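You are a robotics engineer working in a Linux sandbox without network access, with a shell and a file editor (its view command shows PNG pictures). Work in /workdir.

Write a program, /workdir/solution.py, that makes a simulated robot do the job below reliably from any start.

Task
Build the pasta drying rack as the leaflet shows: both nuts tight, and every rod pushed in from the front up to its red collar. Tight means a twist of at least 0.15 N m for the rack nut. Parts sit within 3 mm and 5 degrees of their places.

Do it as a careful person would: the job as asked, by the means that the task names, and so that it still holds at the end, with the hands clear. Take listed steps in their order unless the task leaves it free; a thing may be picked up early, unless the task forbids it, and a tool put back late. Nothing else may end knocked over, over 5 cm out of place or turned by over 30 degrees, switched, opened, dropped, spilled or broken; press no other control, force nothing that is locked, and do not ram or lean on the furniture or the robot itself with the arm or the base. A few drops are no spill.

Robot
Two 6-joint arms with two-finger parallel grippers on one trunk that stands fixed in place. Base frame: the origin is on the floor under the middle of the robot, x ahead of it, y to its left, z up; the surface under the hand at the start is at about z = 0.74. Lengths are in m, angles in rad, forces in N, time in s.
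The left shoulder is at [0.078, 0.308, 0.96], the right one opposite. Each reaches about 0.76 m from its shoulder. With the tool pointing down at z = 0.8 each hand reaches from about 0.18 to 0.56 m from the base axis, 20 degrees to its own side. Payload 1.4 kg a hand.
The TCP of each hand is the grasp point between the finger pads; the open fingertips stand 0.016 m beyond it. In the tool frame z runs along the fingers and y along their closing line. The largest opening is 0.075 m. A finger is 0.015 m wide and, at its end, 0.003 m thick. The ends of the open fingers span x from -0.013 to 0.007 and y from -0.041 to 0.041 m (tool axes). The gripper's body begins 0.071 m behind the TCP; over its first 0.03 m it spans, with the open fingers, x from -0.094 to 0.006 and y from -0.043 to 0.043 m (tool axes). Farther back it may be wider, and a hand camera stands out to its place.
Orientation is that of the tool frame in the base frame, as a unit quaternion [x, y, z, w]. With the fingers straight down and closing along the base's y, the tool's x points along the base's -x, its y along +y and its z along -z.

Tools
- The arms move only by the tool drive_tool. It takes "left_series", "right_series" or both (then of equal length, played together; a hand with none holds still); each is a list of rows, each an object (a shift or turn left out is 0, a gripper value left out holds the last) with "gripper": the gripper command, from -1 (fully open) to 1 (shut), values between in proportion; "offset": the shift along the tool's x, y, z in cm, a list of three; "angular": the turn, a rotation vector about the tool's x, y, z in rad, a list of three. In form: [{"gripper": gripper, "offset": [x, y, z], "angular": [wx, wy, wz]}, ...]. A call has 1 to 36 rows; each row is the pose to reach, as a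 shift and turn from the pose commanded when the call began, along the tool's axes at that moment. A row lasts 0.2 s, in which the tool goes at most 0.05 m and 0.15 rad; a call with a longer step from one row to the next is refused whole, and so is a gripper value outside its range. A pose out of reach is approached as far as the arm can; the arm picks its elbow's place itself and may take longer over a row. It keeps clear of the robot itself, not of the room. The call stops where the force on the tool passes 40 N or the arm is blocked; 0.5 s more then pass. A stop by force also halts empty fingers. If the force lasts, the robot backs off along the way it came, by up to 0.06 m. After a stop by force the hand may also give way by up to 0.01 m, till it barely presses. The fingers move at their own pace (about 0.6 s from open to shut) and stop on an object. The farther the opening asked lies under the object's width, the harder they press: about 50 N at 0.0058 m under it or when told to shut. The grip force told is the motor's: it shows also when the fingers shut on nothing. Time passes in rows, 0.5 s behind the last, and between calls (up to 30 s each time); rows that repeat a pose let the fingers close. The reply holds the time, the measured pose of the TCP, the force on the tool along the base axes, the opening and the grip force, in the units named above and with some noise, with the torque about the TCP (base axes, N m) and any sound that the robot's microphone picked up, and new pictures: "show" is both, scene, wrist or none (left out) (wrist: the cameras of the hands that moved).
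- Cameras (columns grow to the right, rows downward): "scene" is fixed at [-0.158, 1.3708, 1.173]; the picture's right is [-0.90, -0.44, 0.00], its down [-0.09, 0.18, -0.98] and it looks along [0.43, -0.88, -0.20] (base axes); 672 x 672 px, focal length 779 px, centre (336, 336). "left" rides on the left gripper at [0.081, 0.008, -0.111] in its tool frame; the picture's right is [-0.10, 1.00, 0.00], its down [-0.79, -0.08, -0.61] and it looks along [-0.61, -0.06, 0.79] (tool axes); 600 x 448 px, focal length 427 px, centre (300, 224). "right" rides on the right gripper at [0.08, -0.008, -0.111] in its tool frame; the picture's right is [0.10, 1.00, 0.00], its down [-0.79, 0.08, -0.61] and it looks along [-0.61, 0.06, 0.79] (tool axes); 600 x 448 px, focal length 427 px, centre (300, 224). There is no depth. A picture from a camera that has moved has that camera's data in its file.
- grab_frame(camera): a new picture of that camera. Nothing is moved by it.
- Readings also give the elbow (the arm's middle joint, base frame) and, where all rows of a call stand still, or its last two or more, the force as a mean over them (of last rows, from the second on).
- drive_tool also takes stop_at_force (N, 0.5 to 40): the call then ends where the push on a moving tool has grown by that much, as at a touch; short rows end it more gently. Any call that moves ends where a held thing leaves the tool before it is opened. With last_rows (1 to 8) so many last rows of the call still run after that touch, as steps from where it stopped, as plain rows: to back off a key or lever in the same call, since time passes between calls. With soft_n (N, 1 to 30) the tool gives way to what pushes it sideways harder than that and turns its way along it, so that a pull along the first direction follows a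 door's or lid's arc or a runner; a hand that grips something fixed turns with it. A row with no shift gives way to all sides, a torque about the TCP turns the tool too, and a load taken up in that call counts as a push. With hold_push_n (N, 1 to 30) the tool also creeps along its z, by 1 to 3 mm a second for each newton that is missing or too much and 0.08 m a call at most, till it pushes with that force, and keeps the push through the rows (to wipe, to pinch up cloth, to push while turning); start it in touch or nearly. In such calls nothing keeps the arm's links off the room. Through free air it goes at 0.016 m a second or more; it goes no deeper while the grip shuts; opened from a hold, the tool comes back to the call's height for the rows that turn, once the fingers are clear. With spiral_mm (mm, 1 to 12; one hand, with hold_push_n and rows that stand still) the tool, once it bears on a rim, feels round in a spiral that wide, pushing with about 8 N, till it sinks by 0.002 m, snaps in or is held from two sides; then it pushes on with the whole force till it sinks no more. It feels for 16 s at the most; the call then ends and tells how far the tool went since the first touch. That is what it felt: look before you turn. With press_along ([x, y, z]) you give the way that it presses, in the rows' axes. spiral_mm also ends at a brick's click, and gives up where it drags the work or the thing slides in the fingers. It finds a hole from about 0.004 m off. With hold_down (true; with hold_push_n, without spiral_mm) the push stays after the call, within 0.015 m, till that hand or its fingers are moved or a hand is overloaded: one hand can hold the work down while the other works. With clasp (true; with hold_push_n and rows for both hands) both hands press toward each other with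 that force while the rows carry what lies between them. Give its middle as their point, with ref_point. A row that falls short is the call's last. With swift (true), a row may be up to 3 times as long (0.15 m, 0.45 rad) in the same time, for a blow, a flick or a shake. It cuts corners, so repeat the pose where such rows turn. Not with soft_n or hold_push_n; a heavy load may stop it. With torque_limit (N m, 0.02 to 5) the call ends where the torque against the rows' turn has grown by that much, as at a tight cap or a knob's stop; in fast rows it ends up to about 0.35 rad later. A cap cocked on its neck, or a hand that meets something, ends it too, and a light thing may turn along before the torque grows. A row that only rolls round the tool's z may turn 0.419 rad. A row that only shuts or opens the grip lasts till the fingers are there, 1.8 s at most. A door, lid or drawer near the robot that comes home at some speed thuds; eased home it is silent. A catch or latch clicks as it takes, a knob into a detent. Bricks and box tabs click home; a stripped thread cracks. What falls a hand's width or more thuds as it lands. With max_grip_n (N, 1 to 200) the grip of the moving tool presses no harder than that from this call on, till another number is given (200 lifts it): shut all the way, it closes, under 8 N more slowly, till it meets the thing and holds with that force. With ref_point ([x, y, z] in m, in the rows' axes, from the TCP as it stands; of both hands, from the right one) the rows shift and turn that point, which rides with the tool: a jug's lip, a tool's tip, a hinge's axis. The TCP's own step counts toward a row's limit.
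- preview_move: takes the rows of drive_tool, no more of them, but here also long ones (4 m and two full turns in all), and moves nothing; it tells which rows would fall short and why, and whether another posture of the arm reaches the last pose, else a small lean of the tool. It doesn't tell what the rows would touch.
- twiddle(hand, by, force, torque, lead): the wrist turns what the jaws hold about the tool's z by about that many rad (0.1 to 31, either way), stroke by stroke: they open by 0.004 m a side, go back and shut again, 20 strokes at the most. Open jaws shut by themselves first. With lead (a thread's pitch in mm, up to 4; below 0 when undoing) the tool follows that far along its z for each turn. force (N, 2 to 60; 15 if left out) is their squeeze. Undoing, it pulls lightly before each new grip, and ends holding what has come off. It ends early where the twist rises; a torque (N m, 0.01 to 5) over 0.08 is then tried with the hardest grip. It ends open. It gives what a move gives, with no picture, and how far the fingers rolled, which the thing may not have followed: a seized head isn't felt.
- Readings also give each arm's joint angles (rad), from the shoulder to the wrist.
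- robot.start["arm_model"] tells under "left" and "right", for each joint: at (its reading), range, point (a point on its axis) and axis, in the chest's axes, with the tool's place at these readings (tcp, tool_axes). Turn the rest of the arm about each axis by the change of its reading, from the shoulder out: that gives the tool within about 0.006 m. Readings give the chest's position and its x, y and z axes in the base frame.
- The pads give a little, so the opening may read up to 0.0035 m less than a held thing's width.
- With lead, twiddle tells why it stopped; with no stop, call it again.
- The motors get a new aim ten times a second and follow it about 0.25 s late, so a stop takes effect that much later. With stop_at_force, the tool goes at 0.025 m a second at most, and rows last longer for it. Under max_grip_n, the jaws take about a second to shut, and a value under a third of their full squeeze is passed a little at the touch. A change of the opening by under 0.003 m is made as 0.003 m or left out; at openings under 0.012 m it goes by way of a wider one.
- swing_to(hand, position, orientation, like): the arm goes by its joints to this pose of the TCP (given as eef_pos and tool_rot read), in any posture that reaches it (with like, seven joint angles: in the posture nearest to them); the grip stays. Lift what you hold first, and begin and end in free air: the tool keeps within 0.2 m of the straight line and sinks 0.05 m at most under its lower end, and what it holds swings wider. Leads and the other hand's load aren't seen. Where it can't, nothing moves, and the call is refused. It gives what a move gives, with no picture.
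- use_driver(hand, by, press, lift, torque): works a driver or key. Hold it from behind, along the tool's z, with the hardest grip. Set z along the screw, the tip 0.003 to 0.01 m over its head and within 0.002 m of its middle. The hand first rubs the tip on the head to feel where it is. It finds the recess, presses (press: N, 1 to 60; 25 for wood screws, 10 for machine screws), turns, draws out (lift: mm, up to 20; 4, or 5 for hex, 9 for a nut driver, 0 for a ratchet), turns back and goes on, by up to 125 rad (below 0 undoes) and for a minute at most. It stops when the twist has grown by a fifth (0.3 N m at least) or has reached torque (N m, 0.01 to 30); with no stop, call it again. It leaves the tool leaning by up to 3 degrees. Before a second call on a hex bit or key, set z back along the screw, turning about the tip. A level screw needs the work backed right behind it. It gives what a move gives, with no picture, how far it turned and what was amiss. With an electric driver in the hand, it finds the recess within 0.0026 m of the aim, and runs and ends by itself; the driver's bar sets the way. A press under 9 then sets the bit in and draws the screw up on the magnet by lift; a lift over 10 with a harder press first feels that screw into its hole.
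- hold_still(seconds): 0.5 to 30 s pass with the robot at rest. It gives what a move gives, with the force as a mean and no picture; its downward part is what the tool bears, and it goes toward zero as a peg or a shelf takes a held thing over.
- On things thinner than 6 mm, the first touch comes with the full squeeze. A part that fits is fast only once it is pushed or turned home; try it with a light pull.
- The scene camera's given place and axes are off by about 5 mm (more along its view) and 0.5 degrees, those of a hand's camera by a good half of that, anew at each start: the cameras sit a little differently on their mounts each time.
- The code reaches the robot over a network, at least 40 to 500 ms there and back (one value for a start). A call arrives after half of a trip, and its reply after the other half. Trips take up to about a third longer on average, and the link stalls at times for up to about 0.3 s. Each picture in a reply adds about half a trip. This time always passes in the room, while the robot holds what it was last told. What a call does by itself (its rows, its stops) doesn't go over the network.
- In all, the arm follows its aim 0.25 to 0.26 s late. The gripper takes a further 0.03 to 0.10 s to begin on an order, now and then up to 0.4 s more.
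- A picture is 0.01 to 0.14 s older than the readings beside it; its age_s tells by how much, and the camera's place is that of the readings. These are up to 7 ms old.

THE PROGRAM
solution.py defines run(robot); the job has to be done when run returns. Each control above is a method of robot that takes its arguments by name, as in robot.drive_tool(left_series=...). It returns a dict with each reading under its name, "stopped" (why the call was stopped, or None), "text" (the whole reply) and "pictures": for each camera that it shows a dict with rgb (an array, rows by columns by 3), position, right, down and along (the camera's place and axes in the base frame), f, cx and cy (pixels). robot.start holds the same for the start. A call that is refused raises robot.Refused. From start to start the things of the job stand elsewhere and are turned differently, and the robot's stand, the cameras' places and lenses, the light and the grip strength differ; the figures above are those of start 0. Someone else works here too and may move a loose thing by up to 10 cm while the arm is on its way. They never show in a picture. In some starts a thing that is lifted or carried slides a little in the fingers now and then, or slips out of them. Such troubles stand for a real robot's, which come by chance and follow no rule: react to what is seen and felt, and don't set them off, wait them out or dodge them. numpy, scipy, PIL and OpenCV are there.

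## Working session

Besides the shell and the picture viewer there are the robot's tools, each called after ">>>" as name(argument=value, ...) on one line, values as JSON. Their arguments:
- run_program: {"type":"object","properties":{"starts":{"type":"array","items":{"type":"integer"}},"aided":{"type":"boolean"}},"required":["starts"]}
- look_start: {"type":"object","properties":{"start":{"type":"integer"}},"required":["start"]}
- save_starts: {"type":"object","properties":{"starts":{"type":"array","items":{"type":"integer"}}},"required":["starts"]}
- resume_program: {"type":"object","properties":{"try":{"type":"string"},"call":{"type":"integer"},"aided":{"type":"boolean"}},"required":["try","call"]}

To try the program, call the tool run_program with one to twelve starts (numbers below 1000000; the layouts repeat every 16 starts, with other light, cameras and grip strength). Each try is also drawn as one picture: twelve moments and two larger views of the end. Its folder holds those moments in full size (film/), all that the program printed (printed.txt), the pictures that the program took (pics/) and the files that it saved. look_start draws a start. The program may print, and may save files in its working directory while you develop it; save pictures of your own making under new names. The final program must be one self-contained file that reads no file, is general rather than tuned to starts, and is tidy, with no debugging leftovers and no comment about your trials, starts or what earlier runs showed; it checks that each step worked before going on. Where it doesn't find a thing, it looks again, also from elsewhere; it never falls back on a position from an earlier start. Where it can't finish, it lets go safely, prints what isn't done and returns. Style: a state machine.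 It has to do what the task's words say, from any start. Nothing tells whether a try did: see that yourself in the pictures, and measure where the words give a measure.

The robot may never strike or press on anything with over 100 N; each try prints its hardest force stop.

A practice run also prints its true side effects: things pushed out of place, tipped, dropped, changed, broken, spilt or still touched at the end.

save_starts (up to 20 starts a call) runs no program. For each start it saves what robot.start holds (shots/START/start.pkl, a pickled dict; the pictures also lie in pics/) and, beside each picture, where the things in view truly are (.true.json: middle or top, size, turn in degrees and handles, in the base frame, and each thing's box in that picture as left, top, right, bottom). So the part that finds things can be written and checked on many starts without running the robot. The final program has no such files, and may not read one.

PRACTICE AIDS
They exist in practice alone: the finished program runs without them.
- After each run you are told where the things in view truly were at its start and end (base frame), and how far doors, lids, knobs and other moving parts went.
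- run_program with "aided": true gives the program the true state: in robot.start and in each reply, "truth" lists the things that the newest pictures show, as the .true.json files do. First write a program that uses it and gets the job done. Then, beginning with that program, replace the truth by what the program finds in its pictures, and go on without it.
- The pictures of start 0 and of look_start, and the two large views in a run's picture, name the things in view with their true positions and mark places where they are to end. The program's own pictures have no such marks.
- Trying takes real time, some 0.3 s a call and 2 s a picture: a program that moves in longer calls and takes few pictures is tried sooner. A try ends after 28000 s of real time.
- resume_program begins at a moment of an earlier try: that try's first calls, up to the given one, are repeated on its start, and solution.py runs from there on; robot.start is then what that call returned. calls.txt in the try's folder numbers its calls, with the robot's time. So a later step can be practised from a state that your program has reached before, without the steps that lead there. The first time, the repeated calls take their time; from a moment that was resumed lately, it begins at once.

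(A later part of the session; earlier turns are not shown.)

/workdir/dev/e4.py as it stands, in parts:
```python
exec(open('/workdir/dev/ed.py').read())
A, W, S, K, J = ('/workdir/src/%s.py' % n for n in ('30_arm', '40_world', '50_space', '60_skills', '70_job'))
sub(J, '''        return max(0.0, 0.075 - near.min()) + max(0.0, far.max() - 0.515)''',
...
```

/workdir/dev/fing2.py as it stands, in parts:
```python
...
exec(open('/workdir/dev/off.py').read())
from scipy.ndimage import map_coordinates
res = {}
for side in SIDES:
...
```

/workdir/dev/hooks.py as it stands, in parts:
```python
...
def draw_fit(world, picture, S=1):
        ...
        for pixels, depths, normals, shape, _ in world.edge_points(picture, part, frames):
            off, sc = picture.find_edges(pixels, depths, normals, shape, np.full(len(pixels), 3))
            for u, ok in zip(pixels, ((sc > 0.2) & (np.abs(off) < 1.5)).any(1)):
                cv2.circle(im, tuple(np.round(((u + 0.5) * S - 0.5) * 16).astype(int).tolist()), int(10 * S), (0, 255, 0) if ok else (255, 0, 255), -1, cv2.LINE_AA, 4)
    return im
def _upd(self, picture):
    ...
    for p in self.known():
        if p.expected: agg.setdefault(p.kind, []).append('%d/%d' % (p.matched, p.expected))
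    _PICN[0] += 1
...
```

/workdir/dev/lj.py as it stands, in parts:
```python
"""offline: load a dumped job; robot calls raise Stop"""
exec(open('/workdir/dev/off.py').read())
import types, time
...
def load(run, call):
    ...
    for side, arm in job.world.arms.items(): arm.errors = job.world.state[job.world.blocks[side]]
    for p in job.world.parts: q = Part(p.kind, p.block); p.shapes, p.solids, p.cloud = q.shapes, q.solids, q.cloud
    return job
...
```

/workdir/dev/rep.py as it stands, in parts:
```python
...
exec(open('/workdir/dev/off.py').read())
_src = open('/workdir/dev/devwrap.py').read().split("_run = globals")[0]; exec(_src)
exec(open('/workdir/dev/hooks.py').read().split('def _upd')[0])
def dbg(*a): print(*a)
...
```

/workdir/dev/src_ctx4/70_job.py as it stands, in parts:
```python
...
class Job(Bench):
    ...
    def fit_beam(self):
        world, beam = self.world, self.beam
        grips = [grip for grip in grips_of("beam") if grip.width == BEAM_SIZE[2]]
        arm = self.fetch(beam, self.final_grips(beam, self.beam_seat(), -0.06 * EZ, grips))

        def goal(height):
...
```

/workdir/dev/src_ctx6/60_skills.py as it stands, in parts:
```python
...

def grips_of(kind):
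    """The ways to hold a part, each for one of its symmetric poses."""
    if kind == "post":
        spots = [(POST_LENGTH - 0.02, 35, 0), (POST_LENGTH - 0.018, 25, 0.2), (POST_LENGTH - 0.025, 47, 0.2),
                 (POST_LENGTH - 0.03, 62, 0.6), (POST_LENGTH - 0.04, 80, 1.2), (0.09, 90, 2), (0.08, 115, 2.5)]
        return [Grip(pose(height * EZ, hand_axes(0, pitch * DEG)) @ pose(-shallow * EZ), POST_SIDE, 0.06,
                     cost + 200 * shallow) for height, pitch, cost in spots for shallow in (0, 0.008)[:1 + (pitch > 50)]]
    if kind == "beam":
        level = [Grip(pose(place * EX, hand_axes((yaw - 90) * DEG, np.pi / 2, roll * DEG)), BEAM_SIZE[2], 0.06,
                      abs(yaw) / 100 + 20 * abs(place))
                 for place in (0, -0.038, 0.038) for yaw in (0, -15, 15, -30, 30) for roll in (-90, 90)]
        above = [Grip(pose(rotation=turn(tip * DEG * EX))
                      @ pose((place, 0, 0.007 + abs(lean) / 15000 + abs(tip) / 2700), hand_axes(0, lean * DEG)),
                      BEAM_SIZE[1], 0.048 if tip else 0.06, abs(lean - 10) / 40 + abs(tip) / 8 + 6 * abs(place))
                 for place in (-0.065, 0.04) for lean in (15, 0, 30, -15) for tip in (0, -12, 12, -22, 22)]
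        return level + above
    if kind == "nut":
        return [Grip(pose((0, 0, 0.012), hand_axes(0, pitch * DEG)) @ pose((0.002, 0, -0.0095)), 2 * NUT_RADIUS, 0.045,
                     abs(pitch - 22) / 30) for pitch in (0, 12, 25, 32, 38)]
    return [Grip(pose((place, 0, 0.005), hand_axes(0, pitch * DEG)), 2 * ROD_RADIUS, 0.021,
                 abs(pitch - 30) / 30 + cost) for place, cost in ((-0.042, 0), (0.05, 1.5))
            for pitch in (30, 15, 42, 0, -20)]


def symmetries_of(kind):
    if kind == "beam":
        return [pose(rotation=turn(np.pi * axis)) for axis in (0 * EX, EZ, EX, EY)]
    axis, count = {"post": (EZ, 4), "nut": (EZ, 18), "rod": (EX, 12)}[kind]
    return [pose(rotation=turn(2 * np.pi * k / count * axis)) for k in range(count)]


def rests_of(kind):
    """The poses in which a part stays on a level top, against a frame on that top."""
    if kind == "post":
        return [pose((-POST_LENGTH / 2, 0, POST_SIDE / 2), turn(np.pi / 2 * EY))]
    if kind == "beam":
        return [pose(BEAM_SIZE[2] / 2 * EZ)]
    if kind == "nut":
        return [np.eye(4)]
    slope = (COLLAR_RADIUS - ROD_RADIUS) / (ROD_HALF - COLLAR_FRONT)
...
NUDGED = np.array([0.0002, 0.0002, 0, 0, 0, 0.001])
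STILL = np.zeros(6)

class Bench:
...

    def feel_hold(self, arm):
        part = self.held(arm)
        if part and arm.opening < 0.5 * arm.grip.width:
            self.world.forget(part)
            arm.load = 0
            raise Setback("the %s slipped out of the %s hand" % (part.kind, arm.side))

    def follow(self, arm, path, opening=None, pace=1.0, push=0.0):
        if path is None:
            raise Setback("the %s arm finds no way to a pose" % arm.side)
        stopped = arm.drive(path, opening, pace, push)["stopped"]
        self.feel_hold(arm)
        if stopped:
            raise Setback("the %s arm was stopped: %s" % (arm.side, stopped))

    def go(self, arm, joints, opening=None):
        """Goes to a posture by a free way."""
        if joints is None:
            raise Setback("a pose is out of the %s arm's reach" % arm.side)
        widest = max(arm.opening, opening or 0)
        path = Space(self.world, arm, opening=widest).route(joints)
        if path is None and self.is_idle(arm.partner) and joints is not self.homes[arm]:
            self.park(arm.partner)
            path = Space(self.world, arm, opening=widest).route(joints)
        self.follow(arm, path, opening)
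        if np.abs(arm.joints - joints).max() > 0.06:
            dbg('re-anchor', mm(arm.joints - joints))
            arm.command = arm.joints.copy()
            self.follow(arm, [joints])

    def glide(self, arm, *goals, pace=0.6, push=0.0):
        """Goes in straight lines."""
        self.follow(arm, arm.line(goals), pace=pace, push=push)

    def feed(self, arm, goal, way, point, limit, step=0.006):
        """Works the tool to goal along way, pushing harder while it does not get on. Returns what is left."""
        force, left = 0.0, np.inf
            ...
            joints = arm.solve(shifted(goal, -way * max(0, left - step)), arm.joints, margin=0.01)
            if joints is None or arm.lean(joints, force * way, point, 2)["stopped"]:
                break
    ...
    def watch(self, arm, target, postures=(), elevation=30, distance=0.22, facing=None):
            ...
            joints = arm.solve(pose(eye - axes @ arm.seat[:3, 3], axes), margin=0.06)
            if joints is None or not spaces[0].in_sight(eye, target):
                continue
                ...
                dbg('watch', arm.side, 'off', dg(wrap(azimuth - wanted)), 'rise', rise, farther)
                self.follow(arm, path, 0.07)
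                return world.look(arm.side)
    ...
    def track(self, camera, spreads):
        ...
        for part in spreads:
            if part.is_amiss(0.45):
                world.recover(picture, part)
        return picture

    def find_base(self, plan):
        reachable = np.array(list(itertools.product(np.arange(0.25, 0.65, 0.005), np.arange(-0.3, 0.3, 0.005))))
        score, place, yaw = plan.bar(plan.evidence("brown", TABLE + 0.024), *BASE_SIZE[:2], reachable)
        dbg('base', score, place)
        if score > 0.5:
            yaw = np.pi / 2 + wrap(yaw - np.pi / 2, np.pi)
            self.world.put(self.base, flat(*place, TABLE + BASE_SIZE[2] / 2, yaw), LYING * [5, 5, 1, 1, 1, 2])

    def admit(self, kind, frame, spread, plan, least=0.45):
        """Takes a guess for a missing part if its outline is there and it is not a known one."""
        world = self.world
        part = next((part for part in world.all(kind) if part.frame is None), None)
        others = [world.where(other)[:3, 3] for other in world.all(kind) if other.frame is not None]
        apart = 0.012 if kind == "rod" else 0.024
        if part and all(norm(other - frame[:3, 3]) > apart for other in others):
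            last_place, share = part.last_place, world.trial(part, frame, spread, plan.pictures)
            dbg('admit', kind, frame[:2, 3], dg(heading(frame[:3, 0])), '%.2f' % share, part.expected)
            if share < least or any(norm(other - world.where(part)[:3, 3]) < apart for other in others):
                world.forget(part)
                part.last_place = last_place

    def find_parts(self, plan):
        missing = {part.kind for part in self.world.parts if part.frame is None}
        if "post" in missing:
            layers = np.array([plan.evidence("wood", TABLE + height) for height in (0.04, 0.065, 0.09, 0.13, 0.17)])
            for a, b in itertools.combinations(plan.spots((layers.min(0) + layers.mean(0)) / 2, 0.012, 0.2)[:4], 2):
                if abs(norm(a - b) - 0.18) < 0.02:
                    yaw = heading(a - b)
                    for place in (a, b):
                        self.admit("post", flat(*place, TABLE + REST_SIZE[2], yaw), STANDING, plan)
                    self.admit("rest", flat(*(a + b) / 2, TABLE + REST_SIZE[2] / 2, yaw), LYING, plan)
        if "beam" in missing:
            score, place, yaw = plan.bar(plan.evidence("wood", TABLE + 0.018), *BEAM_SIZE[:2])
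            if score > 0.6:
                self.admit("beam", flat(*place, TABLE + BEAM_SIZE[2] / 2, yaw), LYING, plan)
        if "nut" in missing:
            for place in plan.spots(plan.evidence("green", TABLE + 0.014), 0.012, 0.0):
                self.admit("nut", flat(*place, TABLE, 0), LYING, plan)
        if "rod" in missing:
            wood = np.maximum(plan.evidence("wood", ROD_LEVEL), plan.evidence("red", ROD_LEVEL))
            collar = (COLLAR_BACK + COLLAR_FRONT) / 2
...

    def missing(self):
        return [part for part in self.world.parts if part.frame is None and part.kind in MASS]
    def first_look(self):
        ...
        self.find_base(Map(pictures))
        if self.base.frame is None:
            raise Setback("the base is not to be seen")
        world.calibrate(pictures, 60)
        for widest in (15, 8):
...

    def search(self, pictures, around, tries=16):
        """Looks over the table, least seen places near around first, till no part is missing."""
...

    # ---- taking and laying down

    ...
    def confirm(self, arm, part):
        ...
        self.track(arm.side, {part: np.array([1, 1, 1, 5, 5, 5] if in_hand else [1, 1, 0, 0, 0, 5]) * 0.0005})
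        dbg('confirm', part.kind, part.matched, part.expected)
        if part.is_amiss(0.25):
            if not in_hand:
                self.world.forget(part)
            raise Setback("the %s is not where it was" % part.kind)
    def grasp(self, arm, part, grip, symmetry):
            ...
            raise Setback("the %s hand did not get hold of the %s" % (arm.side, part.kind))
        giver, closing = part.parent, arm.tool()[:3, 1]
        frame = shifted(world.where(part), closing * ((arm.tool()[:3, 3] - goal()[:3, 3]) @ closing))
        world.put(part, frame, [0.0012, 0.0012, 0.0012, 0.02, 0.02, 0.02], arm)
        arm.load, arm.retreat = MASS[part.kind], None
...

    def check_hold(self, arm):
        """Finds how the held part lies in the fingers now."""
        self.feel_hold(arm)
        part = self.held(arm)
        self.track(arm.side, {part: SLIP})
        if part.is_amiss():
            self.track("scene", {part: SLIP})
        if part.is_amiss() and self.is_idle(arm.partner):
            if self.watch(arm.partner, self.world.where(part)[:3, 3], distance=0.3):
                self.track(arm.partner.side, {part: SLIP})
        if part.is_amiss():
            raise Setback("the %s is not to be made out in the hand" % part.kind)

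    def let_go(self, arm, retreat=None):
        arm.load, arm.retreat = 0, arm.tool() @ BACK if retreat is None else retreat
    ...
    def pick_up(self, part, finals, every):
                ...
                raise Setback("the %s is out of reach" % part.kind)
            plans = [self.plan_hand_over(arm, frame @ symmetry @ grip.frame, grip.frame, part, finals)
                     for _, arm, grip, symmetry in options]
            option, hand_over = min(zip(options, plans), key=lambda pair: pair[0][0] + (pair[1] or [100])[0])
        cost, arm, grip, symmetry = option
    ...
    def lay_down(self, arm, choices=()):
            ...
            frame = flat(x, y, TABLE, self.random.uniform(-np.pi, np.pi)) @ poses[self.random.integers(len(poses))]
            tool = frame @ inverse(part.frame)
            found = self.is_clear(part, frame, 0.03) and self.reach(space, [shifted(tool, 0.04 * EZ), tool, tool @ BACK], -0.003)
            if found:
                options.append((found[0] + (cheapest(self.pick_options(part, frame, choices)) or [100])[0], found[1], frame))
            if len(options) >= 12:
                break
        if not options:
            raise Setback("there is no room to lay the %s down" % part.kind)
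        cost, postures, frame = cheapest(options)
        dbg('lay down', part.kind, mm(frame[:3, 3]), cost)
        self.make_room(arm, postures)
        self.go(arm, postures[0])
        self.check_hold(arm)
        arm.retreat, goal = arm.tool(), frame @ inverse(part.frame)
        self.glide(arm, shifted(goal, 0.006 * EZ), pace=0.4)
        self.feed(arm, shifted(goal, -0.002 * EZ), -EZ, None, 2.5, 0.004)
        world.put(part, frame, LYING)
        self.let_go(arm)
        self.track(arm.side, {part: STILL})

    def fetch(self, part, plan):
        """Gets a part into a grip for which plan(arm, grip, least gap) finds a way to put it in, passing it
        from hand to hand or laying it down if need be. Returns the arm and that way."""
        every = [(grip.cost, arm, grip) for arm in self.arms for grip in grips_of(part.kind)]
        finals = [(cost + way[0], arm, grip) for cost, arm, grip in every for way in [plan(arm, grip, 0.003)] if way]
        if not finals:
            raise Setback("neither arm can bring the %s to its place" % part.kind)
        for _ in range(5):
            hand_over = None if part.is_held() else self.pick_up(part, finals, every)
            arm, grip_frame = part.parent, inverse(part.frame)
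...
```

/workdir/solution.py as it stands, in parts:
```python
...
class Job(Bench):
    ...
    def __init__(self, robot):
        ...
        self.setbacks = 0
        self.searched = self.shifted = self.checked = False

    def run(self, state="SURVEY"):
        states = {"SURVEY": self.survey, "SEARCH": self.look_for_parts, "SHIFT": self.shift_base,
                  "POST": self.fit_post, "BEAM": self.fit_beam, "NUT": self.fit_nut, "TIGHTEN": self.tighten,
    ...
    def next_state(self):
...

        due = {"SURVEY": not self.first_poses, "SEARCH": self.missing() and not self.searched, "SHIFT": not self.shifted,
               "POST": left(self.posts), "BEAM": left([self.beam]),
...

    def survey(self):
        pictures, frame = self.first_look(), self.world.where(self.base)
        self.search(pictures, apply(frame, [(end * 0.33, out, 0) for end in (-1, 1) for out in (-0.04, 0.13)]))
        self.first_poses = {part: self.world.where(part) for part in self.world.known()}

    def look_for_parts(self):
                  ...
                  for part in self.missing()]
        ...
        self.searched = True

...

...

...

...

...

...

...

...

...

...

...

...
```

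```bash
cd /workdir; cat > /tmp/e.py <<'E'
import sys; sys.path.insert(0,'dev')
from ed import *
V,A,W,S,K,J=['src/%s.py'%n for n in ('20_vision','30_arm','40_world','50_space','60_skills','70_job')]
sub('src/10_base.py','from scipy.spatial import ConvexHull','from scipy.ndimage import map_coordinates\nfrom scipy.spatial import ConvexHull')
sub('src/10_base.py','''def hand_axes(''','''def along_x(position, way):
    """A frame whose x runs along way and whose y is level."""
    return flat(*position, heading(way)) @ pose(rotation=turn(-np.arcsin(unit(way)[2]) * EY))


def hand_axes(''')
sub(W,'self.seen, self.placed = UNSEEN, False','self.seen, self.placed, self.haunts = UNSEEN, False, False')
sub(W,'''"""Gives up a part's place, and with it the places of the parts on it."""''','''"""Gives up a part's place, and the places of the parts on it. One of the rack still counts as an obstacle."""''')
sub(W,'part.last_pose = self.where(part)\n','part.last_pose, part.haunts = self.where(part), isinstance(part.parent, Part)\n')
sub(S,'if part.frame is None and part.last_pose is not None and self.partner_cloud.size:','if part.frame is None and part.haunts:')
between(S,'class Map:','    def views(self','''class Map:
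    """What several pictures agree on, seen from above. Pixels that show one of the known bodies tell nothing."""
    CELL, LOW, SHAPE = 0.0025, np.array([0.12, -0.7]), (280, 560)
    LEVELS = TABLE + np.arange(0.006, 0.27, 0.01)

    def __init__(self, pictures, known=()):
        self.pictures, self.known = pictures, known
        self.cells = (np.moveaxis(np.indices(self.SHAPE), 0, -1) * self.CELL + self.LOW).astype(np.float32)

    def evidence(self, kinds, heights):
        """A layer for each height, from -1 (no picture shows one of the materials there) to nearly 1 (many do)."""
        total, count = (np.full((len(heights), *self.SHAPE), prior, np.float32) for prior in (-0.3, 0.3))
        for picture in self.pictures:
            telling = np.ones(picture.depth.shape, np.uint8)
            for body in self.known:
                telling[picture.covered_by(body)[0]] = 0
            weight = cv2.erode(telling, np.ones((5, 5), np.uint8)) * np.float32(0.6 if picture.camera == "scene" else 1)
            vote = 2 * np.max([likeness(picture.image, kind) for kind in kinds], 0) - 1
            layers, to_camera = np.dstack([vote * weight, weight]), inverse(picture.frame).astype(np.float32)
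            ground = self.cells @ to_camera[:3, :2].T + to_camera[:3, 3]
            for i, height in enumerate(np.float32(heights)):
                seen = ground + height * to_camera[:3, 2]
                pixels = picture.project(seen)
                votes = picture.sample(pixels, layers) * picture.is_free(pixels, seen[..., 2])[..., None]
                total[i] += votes[..., 0]
                count[i] += votes[..., 1]
        return total / count

''')
between(S,'    def spots(self','    def bar(self','''    def spots(self, layer, radius, least):
        """The middles of small patches, best first."""
        smooth = cv2.GaussianBlur(layer, (0, 0), radius / self.CELL / 2)
        peaks = (smooth >= cv2.dilate(smooth, np.ones((11, 11), np.uint8))) & (smooth > least)
        return self.cells[peaks][np.argsort(-smooth[peaks])][:20].astype(float)

''')
between(S,'    def bar(self',None,'''    @staticmethod
    def template(length, width):
        """Points on a bar and around it, and their weights."""
        along = np.linspace(-0.47, 0.47, 16) * length
        inside = [(x, y * width) for x in along for y in (-0.35, 0, 0.35)]
        around = [(x, y * (width / 2 + 0.011)) for x in along for y in (-1, 1)]
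        around += [(x * (length / 2 + out), y * width) for x in (-1, 1) for out in (0.008, 0.018) for y in (-0.3, 0.3)]
        return np.array(inside + around), np.r_[[1 / len(inside)] * len(inside), [-1 / len(around)] * len(around)]

    def bar(self, layer, length, width, places=None, ahead=0.0):
        """Score, place and yaw of the best fitting level bar; its middle lies ahead of the place."""
        if places is None:
            places = self.cells[::2, ::2][cv2.blur(layer, (3, 3))[::2, ::2] > 0].astype(float)
        (offsets, weights), best = self.template(length, width), (-1.0, None, None)
        for yaw in np.arange(0, 360 if ahead else 180, 2) * DEG if len(places) else ():
            scores = self.read(layer, places[:30000, None] + (offsets + [ahead, 0]) @ turn(yaw * EZ)[:2, :2].T) @ weights
            if scores.max() > best[0]:
                best = float(scores.max()), places[scores.argmax()], yaw
        return best

    def blobs(self, kind):
        """The middles of small things of a material at any height, best first."""
        volume = np.array([cv2.GaussianBlur(layer, (0, 0), 3) for layer in self.evidence([kind], self.LEVELS)])
        volume -= 0.5 * (self.LEVELS - TABLE)[:, None, None]
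        return [np.r_[place, self.LEVELS[np.argmax([self.read(layer, place[None])[0] for layer in volume])]]
                for place in self.spots(volume.max(0), 0.003, -0.2)[:3]]

    def sticks(self, kinds, length, width):
        """Frames of bars that lie any way at any height, best first. They are found by trying pairs of points."""
        volume, random = self.evidence(kinds, self.LEVELS), np.random.default_rng(0)
        low, size = np.r_[self.LOW, self.LEVELS[0]], np.array([self.CELL, self.CELL, self.LEVELS[1] - self.LEVELS[0]])
        offsets, weights = self.template(length, width)

        def best_of(ends):
            middles, ways = ends.mean(1), unit(ends[:, 1] - ends[:, 0])
            sides = unit(cross(EZ + 1e-6 * EX, ways))
            points = middles[:, None] + offsets[:, :1] * ways[:, None] + offsets[:, 1:] * sides[:, None]
            scores = map_coordinates(volume, ((points - low) / size).T[[2, 0, 1]], order=1, mode="nearest").T @ weights
            scores -= 0.5 * (middles[:, 2] - TABLE) + 50 * np.maximum(0, TABLE + width / 3 - ends[..., 2].min(1))
            best = scores.argmax()
            return scores[best], middles[best] + np.outer([-0.5, 0.5], length * ways[best])

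        cells = np.argwhere(volume > 0.25)
        seeds, sureness, found = low + cells[:, [1, 2, 0]] * size, volume[tuple(cells.T)] ** 4, []
        while len(seeds) > 20 and len(found) < 3:
            first, second = seeds[random.choice(len(seeds), (2, 200000), p=sureness / sureness.sum(dtype=float))]
            apart = np.linalg.norm(second - first, axis=1)
            pairs = np.stack([first, second], 1)[(apart > 0.2 * length) & (apart < length)][:8000]
            if not len(pairs):
                break
            ways = unit(pairs[:, 1] - pairs[:, 0])
            middles = pairs.mean(1) + ways * random.uniform(-0.3, 0.3, (len(pairs), 1)) * length
            score, ends = best_of(middles[:, None] + np.array([[-0.5], [0.5]]) * length * ways[:, None])
            for spread in np.geomspace(0.015, 0.001, 10):
                slides = random.normal(0, 2 * spread, (300, 1, 1)) * unit(ends[1] - ends[0])
                score, ends = best_of(np.vstack([ends[None], ends + slides + random.normal(0, spread, (300, 2, 3))]))
            found.append((-score, along_x(ends.mean(0), ends[1] - ends[0])))
            keep = np.linalg.norm(cross(seeds - ends[0], unit(ends[1] - ends[0])), axis=1) > width + 0.02
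            seeds, sureness = seeds[keep], sureness[keep]
        dbg('sticks', [(round(-cost, 2), mm(frame[:3, 3]).tolist(), frame[:3, 0].round(2).tolist()) for cost, frame in ranked(found)])
        return [frame for cost, frame in ranked(found) if cost < -0.5]

    def leads(self, kind):
        """For each thing that may be a stray part of this kind, the poses that the part might have there."""
        def quarters(axis, counts):
            return [pose(rotation=turn(count * np.pi / 2 * axis)) for count in counts]

        if kind == "nut":
            turns = quarters(EY, (0, 2)) + [yaw @ side for yaw in quarters(EZ, np.arange(0, 4, 0.5))
                                            for side in quarters(EY, [1])]
            return [[pose(place) @ way @ pose(-NUT_HEIGHT / 2 * EZ) for way in turns] for place in self.blobs("green")]
        if kind == "post":
            kinds, size = ["wood"], (POST_LENGTH + TENON_LENGTH, POST_SIDE)
            turns = [roll @ end @ pose((TENON_LENGTH - POST_LENGTH) / 2 * EZ)
                     for roll in quarters(EX, (0, 0.5)) for end in quarters(EY, (-1, 1))]
        elif kind == "beam":
            kinds, size, turns = ["wood"], BEAM_SIZE[:2], quarters(EX, (0, 0.5, 1, 1.5))
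        else:
            kinds, size, turns = ["wood", "red"], (2 * ROD_HALF, 1.5 * ROD_RADIUS), quarters(EZ, (0, 2))
        return [[frame @ way for way in turns] for frame in self.sticks(kinds, *size)]
''')
# ---- skills: grips
between(K,'def grips_of(kind):','def symmetries_of','''def grips_of(kind):
    """The ways to hold a part, each for one of its symmetric poses. The dear ones are for parts that have fallen."""
    if kind == "post":
        spots = [(POST_LENGTH - 0.02, 35, 0), (POST_LENGTH - 0.018, 25, 0.2), (POST_LENGTH - 0.025, 47, 0.2),
                 (POST_LENGTH - 0.03, 62, 0.6), (POST_LENGTH - 0.04, 80, 1.2), (0.12, 70, 1.5), (0.09, 90, 2),
                 (0.08, 115, 2.5), (0.05, 90, 3), (0.1, -90, 3), (0.12, -65, 3), (0.08, -115, 3)]
        return [Grip(pose(height * EZ, hand_axes(0, pitch * DEG)) @ pose(-shallow * EZ), POST_SIDE, 0.06 - 2 * shallow,
                     cost + 200 * shallow) for height, pitch, cost in spots for shallow in (0, 0.008)[:1 + (cost > 0.5)]]
    if kind == "beam":
        level = [Grip(pose(place * EX, hand_axes((yaw - 90) * DEG, np.pi / 2, roll * DEG)) @ pose(-shallow * EZ),
                      BEAM_SIZE[2], 0.06, abs(yaw) / 100 + 20 * abs(place) + 400 * shallow)
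                 for place in (0, -0.038, 0.038) for yaw in (0, -15, 15, -30, 30) for roll in (-90, 90)
                 for shallow in (0, 0.006)[:1 + (abs(yaw) < 20)]]
        above = [Grip(pose(rotation=turn(tip * DEG * EX))
                      @ pose((place, 0, 0.007 + abs(lean) / 15000 + abs(tip) / 2700), hand_axes(0, lean * DEG)),
                      BEAM_SIZE[1], 0.048 if tip else 0.06, abs(lean - 10) / 40 + abs(tip) / 8 + 6 * abs(place))
                 for place in (-0.065, 0.04) for lean in (15, 0, 30, -15) for tip in (0, -12, 12, -22, 22)]
        return level + above
    if kind == "nut":
        return [Grip(pose((0, 0, 0.012), hand_axes(0, pitch * DEG)) @ pose((0.002, 0, -0.0095)), 2 * NUT_RADIUS, 0.045,
                     abs(pitch - 22) / 30 + 3 * (abs(pitch) > 45))
                for pitch in (0, 12, 25, 32, 38, 58, 70, 90, 120, -60, -90, -130, 180)]
    return [Grip(pose((place, 0, height), hand_axes(0, pitch * DEG)), 2 * ROD_RADIUS, 0.021, abs(pitch - 30) / 30 + cost)
            for place, height, cost in ((-0.042, 0.005, 0), (0.05, 0.005, 1.5), (-0.042, 0.0115, 2), (0.05, 0.0135, 3.5),
                                        (-0.085, 0.0115, 4)) for pitch in (30, 15, 42, 0, -20)]


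def clasped(kind, frame):
    """How a part at this pose in the tool's axes lies once the fingers have shut: square between them."""
    axis = frame[:3, LONG_AXIS[kind]]
    normal = unit(EY - axis * axis[1])
    if kind in ("post", "beam"):
        normal = max(np.vstack([frame[:3, :3].T, -frame[:3, :3].T]), key=lambda face: face[1])
    pivot = frame[:3, 3] - axis * (axis @ frame[:3, 3])
    return shifted(turned(frame, unit(cross(normal, EY)) * np.arccos(min(1, normal[1])), pivot), -pivot[1] * EY)


''')
sub(K,'''        return [pose(BEAM_SIZE[2] / 2 * EZ)]
    if kind == "nut":
        return [np.eye(4)]''','''        return [pose(BEAM_SIZE[2] / 2 * EZ), pose(BEAM_SIZE[1] / 2 * EZ, turn(np.pi / 2 * EX))]
    if kind == "nut":
        return [np.eye(4), pose((0, 0, NUT_RADIUS), turn(np.pi / 2 * EY))]''')
sub(K,'STILL = np.zeros(6)','STRAY = np.array([0.006] * 3 + [0.06] * 3)\nSTILL = np.zeros(6)')
# ---- motion
between(K,'    def feel_hold(self','    def glide(self','''    def feel_hold(self, arm):
        part = self.held(arm)
        if part and arm.opening < 0.5 * arm.grip.width:
            self.world.lose(part)
            arm.load = 0
            raise Setback("the %s slipped out of the %s hand" % (part.kind, arm.side))

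    def follow(self, arm, path, opening=None, pace=1.0, push=0.0):
        if path is None:
            raise Setback("the %s arm finds no way to a pose" % arm.side)
        stopped = arm.drive(path, opening, pace, push)
        self.feel_hold(arm)
        if stopped:
            raise Setback("the %s arm was stopped: %s" % (arm.side, stopped))

    def travel(self, arm, path, opening):
        """Follows a path through free air, and makes sure of its end."""
        self.follow(arm, path, opening)
        if np.abs(arm.joints - path[-1]).max() > 0.06:
            dbg('re-anchor', mm(arm.joints - path[-1]))
            arm.command = arm.joints.copy()
            self.follow(arm, Space(self.world, arm).route(path[-1]))

    def go(self, arm, joints, opening=None):
        """Goes to a posture by a free way."""
        if joints is None:
            raise Setback("a pose is out of the %s arm's reach" % arm.side)
        if opening is not None and opening < arm.opening - 0.006:
            arm.set_fingers(opening)
        path = Space(self.world, arm, opening=opening).route(joints)
        if path is None and self.is_idle(arm.partner) and joints is not self.homes[arm]:
            self.park(arm.partner)
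            path = Space(self.world, arm, opening=opening).route(joints)
        self.travel(arm, path, opening)

''')
sub(K,'arm.lean(joints, force * way, point, 2)["stopped"]:','arm.lean(joints, force * way, point, 2):')
sub(K,'''            if joints is None or not spaces[0].in_sight(eye, target):''','''            if joints is None or np.abs(joints - arm.joints).max() < 0.1 or not spaces[0].in_sight(eye, target):''')
sub(K,'self.follow(arm, path, 0.07)','self.travel(arm, path, 0.07)')
sub(K,'''            if part.is_amiss(0.45):
                world.recover(picture, part)
        return picture
''','''            if part.seen.is_amiss(0.45):
                world.recover(picture, part)
''')
between(K,'    def find_base(self','    def missing(self','''    def find_base(self, plan):
        reachable = np.array(list(itertools.product(np.arange(0.25, 0.65, 0.005), np.arange(-0.3, 0.3, 0.005))))
        score, place, yaw = plan.bar(plan.evidence(["brown"], [TABLE + 0.024])[0], *BASE_SIZE[:2], reachable)
        dbg('base', score, place)
        if score < 0.5:
            raise Setback("the base is not to be seen")
        yaw = np.pi / 2 + wrap(yaw - np.pi / 2, np.pi)
        self.world.put(self.base, flat(*place, TABLE + BASE_SIZE[2] / 2, yaw), LYING * [5, 5, 1, 1, 1, 2])

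    def admit(self, kind, guesses, spread, pictures):
        """Puts a missing part at the best of the guesses, if its outline is there and is not that of a known one."""
        world, options = self.world, []
        part = next((part for part in world.all(kind) if part.frame is None), None)
        others = [world.where(other)[:3, 3] for other in world.all(kind) if other.frame is not None]

        def is_new(frame):
            return all(norm(other - frame[:3, 3]) > (0.012 if kind == "rod" else 0.02) for other in others)

        for guess in filter(is_new, guesses) if part else ():
            tally, frame = world.trial(part, guess, spread, pictures)
            dbg('admit', kind, mm(frame[:3, 3]), frame[:3, LONG_AXIS.get(kind, 0)].round(2), tuple(tally))
            if tally.share() > 0.45 and is_new(frame):
                options.append((-tally.score(), frame))
        if options:
            world.put(part, cheapest(options)[1], spread)
        return bool(options)

    def find_parts(self, plan):
        """Finds the parts as they are laid out: in their holders, or on the table."""
        missing = {part.kind for part in self.world.parts if part.frame is None}
        if "post" in missing:
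            layers = plan.evidence(["wood"], TABLE + np.array([0.04, 0.065, 0.09, 0.13, 0.17]))
            for a, b in itertools.combinations(plan.spots((layers.min(0) + layers.mean(0)) / 2, 0.012, 0.2)[:4], 2):
                if abs(norm(a - b) - 0.18) < 0.02:
                    yaw = heading(a - b)
                    for place in (a, b):
                        self.admit("post", [flat(*place, TABLE + REST_SIZE[2], yaw)], STANDING, plan.pictures)
                    self.admit("rest", [flat(*(a + b) / 2, TABLE + REST_SIZE[2] / 2, yaw)], LYING, plan.pictures)
        if "beam" in missing:
            score, place, yaw = plan.bar(plan.evidence(["wood"], [TABLE + 0.018])[0], *BEAM_SIZE[:2])
            if score > 0.6:
                self.admit("beam", [flat(*place, TABLE + BEAM_SIZE[2] / 2, yaw)], LYING, plan.pictures)
        if "nut" in missing:
            for place in plan.spots(plan.evidence(["green"], [TABLE + 0.014])[0], 0.012, 0.0):
                self.admit("nut", [flat(*place, TABLE, 0)], LYING, plan.pictures)
        if "rod" in missing:
            wood, red = (plan.evidence([kind], [ROD_LEVEL])[0] for kind in ("wood", "red"))
            collar = (COLLAR_BACK + COLLAR_FRONT) / 2
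            for place in plan.spots(red, 0.005, -0.5):
                near = place + np.array(list(itertools.product((-0.002, 0, 0.002), repeat=2)))
                score, place, yaw = plan.bar(np.maximum(wood, red), 2 * ROD_HALF, ROD_RADIUS, near, -collar)
                if score > 0.6:
                    self.admit("rod", [flat(*place, ROD_LEVEL, yaw) @ pose(-collar * EX)],
                               [0.003, 0.003, 0.0003, 0.002, 0.002, 2 * DEG], plan.pictures)

''')
sub(K,'''        if self.base.frame is None:
            raise Setback("the base is not to be seen")
''','')
between(K,'    def search(self','    # ---- taking and laying down','''    def explore(self, pictures, around, count):
        """Adds pictures of the least seen places on the table near around, and yields after each."""
        places = np.array(list(itertools.product((0.2, 0.31, 0.42, 0.53, 0.62), np.arange(-0.55, 0.56, 0.11))))
        remote = np.linalg.norm(places[:, None] - np.array(around)[:, :2], axis=2).min(1) / 0.2
        for _ in range(count):
            best = np.argmin(Map(pictures).views(places) + remote)
            remote[best] += 1
            for arm in sorted(filter(self.is_idle, self.arms), key=lambda arm: -arm.sign * places[best, 1]):
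                picture = self.watch(arm, np.r_[places[best], TABLE], elevation=65, distance=0.3)
                if picture:
                    pictures.append(picture)
                    yield
                    break

    def inspect(self, place, distance):
        """Pictures of a place from several sides."""
        pictures = []
        for arm in sorted(filter(self.is_idle, self.arms), key=lambda arm: norm(arm.points[0] - place)):
            if len(pictures) < 3:
                self.park(arm.partner)
                for swing, elevation in ((-50, 45), (50, 45), (0, 65))[:3 - len(pictures)]:
                    facing = turn(swing * DEG * EZ) @ (arm.points[0] - place)
                    pictures += filter(None, [self.watch(arm, place, (), elevation, distance, facing)])
        return pictures

    def hunt(self, part):
        """Seeks a part that has been moved or has fallen, and may lie any way. Returns whether it was found."""
        world, pictures, tried = self.world, [self.world.look("scene")], []
        known = [solid.corners(world.where(other)) for other in world.known() if other.kind in MASS
                 and (other.kind == "nut") == (part.kind == "nut") for solid in other.solids]
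        last = [] if part.last_pose is None else [part.last_pose]
        spread = STRAY * ([0.7, 0.7, 0.7, 3, 3, 3] if part.kind == "nut" else 1)

        def middle(frame):
            return apply(frame, part.cloud.mean(0))

        for _ in self.explore(pictures, [middle(frame) for frame in last or [world.where(self.base)]], 14):
            places = [middle(guesses[0]) for guesses in Map(pictures, known).leads(part.kind)]
            places = [place for place in list(map(middle, last)) * part.haunts + places
                      if all(norm(place - other) > 0.04 for other in tried)]
            if places:
                tried.append(places[0])
                pictures += self.inspect(places[0], 0.2 if part.kind == "nut" else 0.28)
                near = [guess for guesses in Map(pictures, known).leads(part.kind) for guess in guesses
                        if norm(middle(guess) - places[0]) < 0.1]
                if self.admit(part.kind, near + last * part.haunts, spread, pictures[1:]):
                    return True
        return False

''')
sub(K,'''        dbg('confirm', part.kind, part.matched, part.expected)
        if part.is_amiss(0.25):
            if not in_hand:
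                self.world.forget(part)''','''        dbg('confirm', part.kind, tuple(part.seen))
        if part.seen.is_amiss(0.25):
            if not in_hand:
                self.world.lose(part)''')
sub(K,'''        giver, closing = part.parent, arm.tool()[:3, 1]
        frame = shifted(world.where(part), closing * ((arm.tool()[:3, 3] - goal()[:3, 3]) @ closing))
        world.put(part, frame, [0.0012, 0.0012, 0.0012, 0.02, 0.02, 0.02], arm)''','''        giver, tool = part.parent, arm.tool()
        world.put(part, tool @ clasped(part.kind, inverse(tool) @ world.where(part)), [0.0012] * 3 + [0.02] * 3, arm)''')
between(K,'    def check_hold(self','    def let_go','''    def check_hold(self, arm):
        """Finds how the held part lies in the fingers now."""
        self.feel_hold(arm)
        part = self.held(arm)
        self.track(arm.side, {part: SLIP})
        if part.seen.is_amiss():
            self.track("scene", {part: SLIP})
        if part.seen.is_amiss() and self.is_idle(arm.partner):
            if self.watch(arm.partner, self.world.where(part)[:3, 3], distance=0.3):
                self.track(arm.partner.side, {part: SLIP})
        if part.seen.is_amiss():
            raise Setback("the %s is not to be made out in the hand" % part.kind)

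''')
sub(K,'''self.plan_hand_over(arm, frame @ symmetry @ grip.frame, grip.frame, part, finals)
                     for''','''self.plan_hand_over(arm, frame @ symmetry @ grip.frame,
                                         inverse(clasped(part.kind, inverse(grip.frame))), part, finals)
                     for''')
between(K,'            tool = frame @ inverse(part.frame)\n            found = self.is_clear','    def fetch(self','''            tool = frame @ inverse(part.frame)
            tips = np.vstack([apply(finger, hull.points) for finger, hull in arm.hand(tool, arm.grip.opening)])
            rise = max(0, TABLE + 0.003 - tips[:, 2].min())
            tool = shifted(tool, rise * EZ)
            found = (rise < 0.01 and self.is_clear(part, frame, 0.03)
                     and self.reach(space, [shifted(tool, 0.04 * EZ), tool, tool @ BACK], -0.003))
            if found:
                cost = found[0] + 100 * rise + (cheapest(self.pick_options(part, frame, choices)) or [100])[0]
                options.append((cost, found[1], frame, rise))
            if len(options) >= 16:
                break
        if not options:
            raise Setback("there is no room to lay the %s down" % part.kind)
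        cost, postures, frame, rise = cheapest(options)
        dbg('lay down', part.kind, mm(frame[:3, 3]), frame[:3, LONG_AXIS[part.kind]].round(2), cost, mm(rise))
        self.make_room(arm, postures)
        self.go(arm, postures[0])
        self.check_hold(arm)
        arm.retreat, goal = arm.tool(), shifted(frame, rise * EZ) @ inverse(part.frame)
        self.glide(arm, shifted(goal, 0.006 * EZ), pace=0.4)
        self.feed(arm, shifted(goal, -0.001 * EZ), -EZ, None, 2.5, 0.004)
        arm.relax()
        world.put(part, frame, LYING * [1, 1, 1, 1, 1, 3])
        self.let_go(arm)
        self.track(arm.side, {part: STILL})

''')
sub(K,'for _ in range(5):\n            hand_over','for _ in range(6):\n            hand_over')
sub(A,'''    def set_fingers(''','''    def relax(self):
        self.lean(self.joints, 0 * EZ)

    def set_fingers(''')
E
python3 /tmp/e.py
```

```text
(no output)
```

```bash
cd /workdir; cat > /tmp/e.py <<'E'
import sys; sys.path.insert(0,'dev')
from ed import *
V,A,W,S,K,J=['src/%s.py'%n for n in ('20_vision','30_arm','40_world','50_space','60_skills','70_job')]
sub(K,'''pictures[1:]):
                    return True''','''pictures[1:]):
                    world.cover = world.fit(pictures[1:], [part], world.cover, False, worth=0.1)
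                    world.absorb()
                    return True''')
sub(J,'self.searched = self.shifted = self.checked = False','self.shifted = self.checked = False')
sub(J,'"SEARCH": self.missing() and not self.searched,','"SEARCH": self.missing(),')
sub(J,'"SEARCH": self.look_for_parts,','"SEARCH": self.search,')
between(J,'    def survey(self):','    def finish(self):','''    def survey(self):
        pictures, frame = self.first_look(), self.world.where(self.base)
        around = apply(frame, [(end * 0.33, out, 0) for end in (-1, 1) for out in (-0.04, 0.13)])
        for _ in self.explore(pictures, around, 14 * bool(self.missing())):
            self.find_parts(Map(pictures))
            if not self.missing():
                break
        self.first_poses = {part: self.world.where(part) for part in self.world.known()}

    def search(self):
        """Finds a lost part again. A nut on a stud and a rod in a hole belong to the rack."""
        world, part = self.world, self.missing()[0]
        if not self.hunt(part):
            self.troubles += 2
            raise Setback("a %s is not to be found" % part.kind)
        frame = world.where(part)
        dbg('found', part.kind, mm(apply(frame, part.cloud.mean(0))), frame[:3, LONG_AXIS[part.kind]].round(2))
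        for post in self.posts if part.kind == "nut" and self.beam.placed else ():
            x, y, z = (frame - self.nut_seat(post))[:3, 3]
            if np.hypot(x, y) < 0.004 and -0.004 < z < THREAD + 0.003 and frame[2, 2] > 0.8:
                world.put(part, shifted(self.nut_seat(post), max(0, z) * EZ), SLIDE * [1, 1, 3, 1, 1, 0], post)
        for hole in HOLES if part.kind == "rod" and self.beam.placed else ():
            x, y, z = apply(inverse(frame) @ self.rod_seat(hole), -BEAM_SIZE[1] / 2 * EX)
            if np.hypot(y, z) < 0.005 and abs(x) < ROD_HALF:
                world.put(part, frame, SLIDE * 3, self.beam)

    def free(self, arm):
        arm.read(self.robot.hold_still(seconds=0.5))
        self.feel_hold(arm)
        if arm.retreat is not None and not self.held(arm):
            arm.set_fingers(arm.grip.opening)
        self.withdraw(arm)

    def recover(self):
        """Gets the hands clear, and makes sure of what they hold and of the base."""
        for arm in self.arms:
            self.free(arm)
            if self.held(arm):
                self.check_hold(arm)
        self.track("scene", {self.base: NUDGED * 3})
        if self.base.seen.is_amiss():
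            pictures = [self.world.grab("scene")]
            list(self.explore(pictures, [self.world.where(self.base)[:3, 3]], 6))
            self.find_base(Map(pictures))
            self.world.cover = self.world.fit(pictures, [self.base], self.world.cover, False, worth=0.1)
            self.world.absorb()

''')
sub(J,'''        loose = [part for part in parts if part.frame is not None and not part.placed]
        if not loose:
            raise Setback("a %s is missing" % parts[0].kind)
        return min(loose, key''','''        loose = [part for part in parts if not part.placed]
        return min(loose, key''')
between(J,'        for count, facing in enumerate(facings):','    # ---- posts','''        if self.base.seen.is_amiss():
            raise Setback("the base is not where it was")
        for count, facing in enumerate(facings):
            doubts = [norm(world.doubt(part, host, point)[:3]) for point in points]
            dbg('doubts', mm(doubts))
            if count and max(doubts) < 0.0008:
                break
            if any(self.watch(arm.partner, points[i], postures, elevation, facing=facing) for i in np.argsort(doubts)[::-1]):
                if part.seen.is_amiss(0.45):
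                    self.track(arm.partner.side, {part: SLIP})

    def line_up(self, arm, goal, point, miss, within, square=0.012):
        """Brings the held part to goal() till the other hand sees miss() within bounds."""
        part = self.held(arm)
        for _ in range(4):
            self.glide(arm, goal(), pace=0.3)
            arm.settle(goal(), point, square=square)
            self.track(arm.partner.side, {part: SLIDE / 2})
            dbg('line up', part.kind, mm(miss()))
            if miss() < within or part.seen.is_amiss():
                break
        if miss() > 2.5 * within or part.seen.is_amiss():
            raise Setback("the %s cannot be lined up" % part.kind)

    def lower(self, arm, goal, offsets, height, point, within, force, rest):
        """Lines the held part up at a height over its seat, by its offsets() from there, and works it down
        till less than rest is left. Where it catches it is tried a little to each side. Returns what is left."""
        part = self.held(arm)
        for aside in 0.0018 * np.array([0 * EX, 0 * EX, EX, -EX, EY, -EY]):
            def miss():
                return np.linalg.norm((offsets() - aside)[:, :2], axis=1).max()

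            self.line_up(arm, lambda: shifted(goal(height), aside), point, miss, within, 0.006 if point is None else 0.012)
            left = self.feed(arm, shifted(goal(0), aside), -EZ, point, force, 0.004 if part.kind == "nut" else 0.006)
            dbg('lowered', part.kind, mm(aside), 'left', mm(left), mm(miss()))
            if left < rest and miss() < 0.0045:
                return left
            self.track(arm.partner.side, {part: SLIDE * 3, self.base: NUDGED * 3})
        raise Setback("the %s does not go into its place" % part.kind)

    def release(self, arm, frame, spread, host, retreat=None):
        """Lets go of a part that should now be at frame, and measures it. Returns its shift and turn from there."""
        world, part = self.world, self.held(arm)
        world.put(part, frame, STILL, host)
        world.loosen(part, spread, frame)
        meant, tallies = part.frame, []
        self.let_go(arm, retreat)
        for camera in (arm.partner.side, arm.side, "scene"):
            world.loosen(self.base, NUDGED)
            world.look(camera)
            tallies.append(part.seen)
        miss = difference(inverse(meant) @ part.frame, np.eye(4))
        dbg('released', part.kind, [tuple(t) for t in tallies], mm(miss[:3]), dg(miss[3:]))
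        if sum(tallies, UNSEEN).is_amiss(0.35) and max(tally.share() for tally in tallies) < 0.55:
            world.lose(part)
            raise Setback("the %s did not stay in its place" % part.kind)
        return miss

''')
between(J,'''        def miss():
            return norm(apply(inverse(self.socket(end))''','        off = self.release(arm, self.socket(end)','''        def offsets():
            return apply(world.where(post), [-TENON_LENGTH * EZ]) - self.socket(end)[:3, 3]

        rim = self.socket(end)[:3, 3]
        sides = apply(self.socket(end), [(-end, 0.3, 0), (-0.3 * end, 1, 0), (-end, -0.5, 0)]) - rim
        self.present(arm, self.base, postures, [rim + 0.012 * EZ], 35, sides)
        self.lower(arm, goal, offsets, TENON_LENGTH + 0.005, rim, 0.0012, 8, 0.003)
        arm.lean(arm.joints, -12 * EZ, rim)
        arm.relax()
        self.feel_hold(arm)
''')
sub(J,'''        world, beam = self.world, self.choose([self.beam], norm)
''','''        world, beam = self.world, self.beam
        for arm in filter(self.is_idle, self.arms):
            self.park(arm)
''')
between(J,'''        def miss():
            bores''','        off = self.release(arm, self.beam_seat()','''        def offsets():
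            return apply(world.where(beam), [(end * HALF_SPAN, 0, -BEAM_SIZE[2] / 2) for end in (-1, 1)]) - tips()

        self.present(arm, self.base, postures, tips(), 15, [None, -EX, arm.sign * -EY])
        self.lower(arm, goal, offsets, STUD_LENGTH + 0.006, None, 0.0016, 8, 0.003)
        arm.relax()
        self.feel_hold(arm)
''')
sub(J,'''        nut = self.choose(self.nuts, lambda place: -place[1])
''','''        nut = self.choose(self.nuts, lambda place: -place[1] + self.whim())
        if nut.is_held() and self.troubles > 1:
            self.lay_down(nut.parent, [(grip.cost, arm, grip) for arm in self.arms for grip in grips_of("nut")])
''')
sub(J,'''        def miss():
            return norm((world.where(nut) - self.nut_seat(post))[:2, 3])
''','''        def offsets():
            return (world.where(nut) - self.nut_seat(post))[None, :3, 3]
''')
between(J,'''        for _ in range(3):
            self.line_up(arm, lambda: goal(STUD_FREE''','        self.glide(arm, *(goal(left, yaw)','''        left = self.lower(arm, goal, offsets, STUD_FREE + 0.004, tip, 0.001, 2.5, THREAD + 0.0025)
''')
between(J,'    def sway(self','    def thread_rod','''    def sway(self, arm, hole):
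        """How far the held rod has pushed the beam back, and how far it is from home in it. The frame leans at
        the least push, so this shows a rod that catches long before the arm feels it."""
        world, rod, upright = self.world, self.held(arm), self.rod_seat(hole)
        for camera in (arm.partner.side, "scene"):
            beam, frame = world.probe(camera, {self.beam: ([0, 0, 0, 0.03, 0, 0], self.socket(0)), rod: (SLIP, None)})
            if self.beam.seen.matched > 15 and not self.beam.seen.is_amiss():
                sway = (beam - world.where(self.beam))[:3, 3] @ upright[:3, 0]
                return sway, sway - (inverse(upright) @ frame)[0, 3]
        raise Setback("the beam is not to be made out")

''')
sub(J,'''            sway = self.sway(arm)
            dbg('threaded', mm(aside), 'depth', mm(ROD_STROKE - self.rod_out(arm, hole)), 'sway', mm(sway))
            if self.rod_out(arm, hole) + sway < ROD_STROKE - 0.0065:''','''            sway, out = self.sway(arm, hole)
            dbg('threaded', mm(aside), 'depth', mm(ROD_STROKE - self.rod_out(arm, hole)), mm(ROD_STROKE - out), 'sway', mm(sway))
            if out < ROD_STROKE - 0.006:''')
sub(J,'''                sway = self.sway(arm)
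''','''                sway, _ = self.sway(arm, hole)
''')
between(J,'        counts = {part: np.zeros(2)','        if not self.checked:\n            raise','''        tallies = dict.fromkeys(self.rods + self.nuts, UNSEEN)
        for part in tallies:
            spread = [0.002, 0, 0, 0, 0.005, 0.005] if part.kind == "rod" else [0, 0, 0.001, 0, 0, 0]
            world.loosen(part, spread, world.where(part))
        for arm in self.arms:
            self.park(arm.partner)
            for place, elevation in ((0.04, 55), (0.13, 50), (HALF_SPAN, 10)):
                if self.watch(arm, apply(world.where(self.beam), (arm.sign * place, 0.02, 0.01)), elevation=elevation):
                    tallies = {part: tally + part.seen for part, tally in tallies.items()}
        for part, tally in tallies.items():
            out = part.frame[1, 3] if part.kind == "rod" else part.frame[2, 3] - POST_LENGTH - BEAM_SIZE[2]
            dbg('check', part.kind, tuple(tally), mm(out))
            part.placed = out < (0.002 if part.kind == "rod" else THREAD / 2)
            if tally.is_amiss():
                world.lose(part)
        self.checked = all(part.placed for part in tallies)
''')
E
python3 /tmp/e.py
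python3 - <<'E'
import sys; sys.path.insert(0,'/workdir/dev')
from ed import *
H='/workdir/dev/hooks.py'
sub(H,"if p.expected: agg.setdefault(p.kind, []).append('%d/%d' % (p.matched, p.expected))","if p.seen.visible and (p.kind != 'rod' or p.is_held()): agg.setdefault(p.kind, []).append('%d/%d/%d' % tuple(p.seen))")
sub(H,"off, sc = picture.find_edges(","off, sc, bl = picture.find_edges(")
sub(H,"for u, ok in zip(pixels, ((sc > 0.2) & (np.abs(off) < 1.5)).any(1)):","for u, ok, b in zip(pixels, ((sc > 0.2) & (np.abs(off) < 1.5)).any(1), bl):")
sub(H,"(0, 255, 0) if ok else (255, 0, 255)","(0, 255, 0) if ok else (0, 255, 255) if b else (255, 0, 255)")
for f in ('/workdir/dev/devwrap.py','/workdir/dev/lj.py'):
    sub(f,"p.shapes, p.solids, p.cloud = q.shapes, q.solids, q.cloud","p.shapes, p.solids, p.cloud = q.shapes, q.solids, q.cloud; p.__dict__ = dict(q.__dict__, **p.__dict__)")
E
dev/build.sh dev dev/hooks.py dev/xl.py; python3 -m pyflakes solution.py 2>/dev/null | head; grep -n 'lean(arm.joints, 0' src/*
```

```text
2539 solution.py
```

```bash
cd /workdir; cat > dev/inject.py <<'E'

# drops on purpose (dev only)
DROP = {'post': 0.35, 'beam': 0.35, 'nut': 0.8, 'rod': 0.6}
QUICK, RODS = True, 4
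_travel = Bench.travel
def _drop_travel(self, arm, path, opening):
    part = self.held(arm)
    if not hasattr(self, 'inj'):
        self.inj, self.decided = np.random.default_rng(int(self.robot.start['pictures']['scene']['rgb'].sum())), {}
    if part and path:
        key = self.world.parts.index(part)
        if key not in self.decided:
            self.decided[key] = self.inj.random() < DROP[part.kind]
        if self.decided[key] and (part.kind != 'beam' or self.inj.random() < 0.6):
            self.decided[key] = False
            k = max(1, int(self.inj.uniform(0.05, 1.05) * len(path)))
            self.follow(arm, path[:k], opening)
            dbg('#### DROP', part.kind, mm(self.world.where(part)[:3, 3]), 'call', self.robot.n)
            arm.set_fingers(min(0.07, arm.opening + 0.02)); self.robot.hold_still(seconds=1.0); arm.set_fingers(0)
            self.feel_hold(arm)
            return _travel(self, arm, path[k - 1:], opening)
    return _travel(self, arm, path, opening)
Bench.travel = _drop_travel
if QUICK:
    def _tighten(self):
        next(nut for nut in self.nuts if nut.parent in self.posts and not nut.placed).placed = True
    Job.tighten = _tighten
    _next = Job.next_state
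    def _next_state(self):
        s = _next(self)
        return 'DONE' if s == 'ROD' and sum(r.placed for r in self.rods) >= RODS else s
    Job.next_state = _next_state
E
dev/build.sh dev dev/hooks.py dev/xl.py dev/inject.py
cat > /tmp/a.py <<'E'
exec(open('/workdir/dev/lj.py').read())
def dbg(*a): print(*a)
run='024_start52'
job=load(run,106); w=job.world
pics=[p for p in (logged(run,c,job) for c in range(106,140)) if p]
print([t for p in pics[:4] for t in p.truth if 'rack post' in t['name']][:4])
part=job.missing()[0]
known=[solid.corners(w.where(o)) for o in w.known() if o.kind in MASS and o.kind!='nut' for solid in o.solids]
for n in (2,4,8):
    t=time.time(); L=Map(pics[:n],known).leads('post'); print(n,time.time()-t)
t=time.time(); print(job.admit('post',L[0],STRAY,pics[1:8]),time.time()-t)
# survey regression
job=load('024_start55',39) if 0 else None
E
python3 /tmp/a.py 2>&1 | cut -c1-330
```

```text
2571 solution.py
[{'name': 'rack post', 'centre': [0.453, 0.207, 0.872], 'size': [0.026, 0.026, 0.244], 'yaw': -85.0, 'tilt': 0, 'foot_top_z': [0.75, 0.994]}, {'name': 'rack post', 'centre': [0.545, -0.011, 0.781], 'size': [0.026, 0.026, 0.244], 'yaw': -92.0, 'tilt': 89, 'foot_top_z': [0.766, 0.796]}, {'name': 'rack post', 'centre': [0.453, 0.20
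sticks [(np.float64(1.19), [458.2, 301.2, 810.8], [-0.39, 0.8, 0.45]), (np.float64(1.14), [338.6, 422.6, 955.7], [-0.3, 0.9, 0.3]), (np.float64(0.9), [381.7, 488.9, 978.2], [0.33, -0.84, -0.43])]
2 2.8071353435516357
sticks [(np.float64(1.19), [319.2, 481.7, 978.9], [-0.29, 0.89, 0.34]), (np.float64(1.19), [453.4, 312.1, 816.6], [0.39, -0.82, -0.43]), (np.float64(0.89), [384.2, 489.3, 978.1], [0.31, -0.85, -0.43])]
4 3.23616886138916
sticks [(np.float64(1.19), [319.3, 481.6, 978.4], [-0.29, 0.89, 0.36]), (np.float64(1.14), [393.4, 455.9, 888.5], [-0.33, 0.86, 0.38]), (np.float64(0.89), [386.8, 488.8, 979.4], [0.29, -0.85, -0.44])]
8 4.53559136390686
admit post [ 293.4  557.4 1009.6] [ 0.29 -0.89 -0.36] (17, 24, 44)
admit post [344.2 405.3 947.3] [-0.29  0.89  0.35] (8, 12, 20)
admit post [ 295.8  558.5 1008.7] [ 0.29 -0.89 -0.35] (9, 12, 38)
admit post [345.2 405.2 948.7] [-0.27  0.89  0.37] (4, 7, 15)
False 0.431779146194458
```

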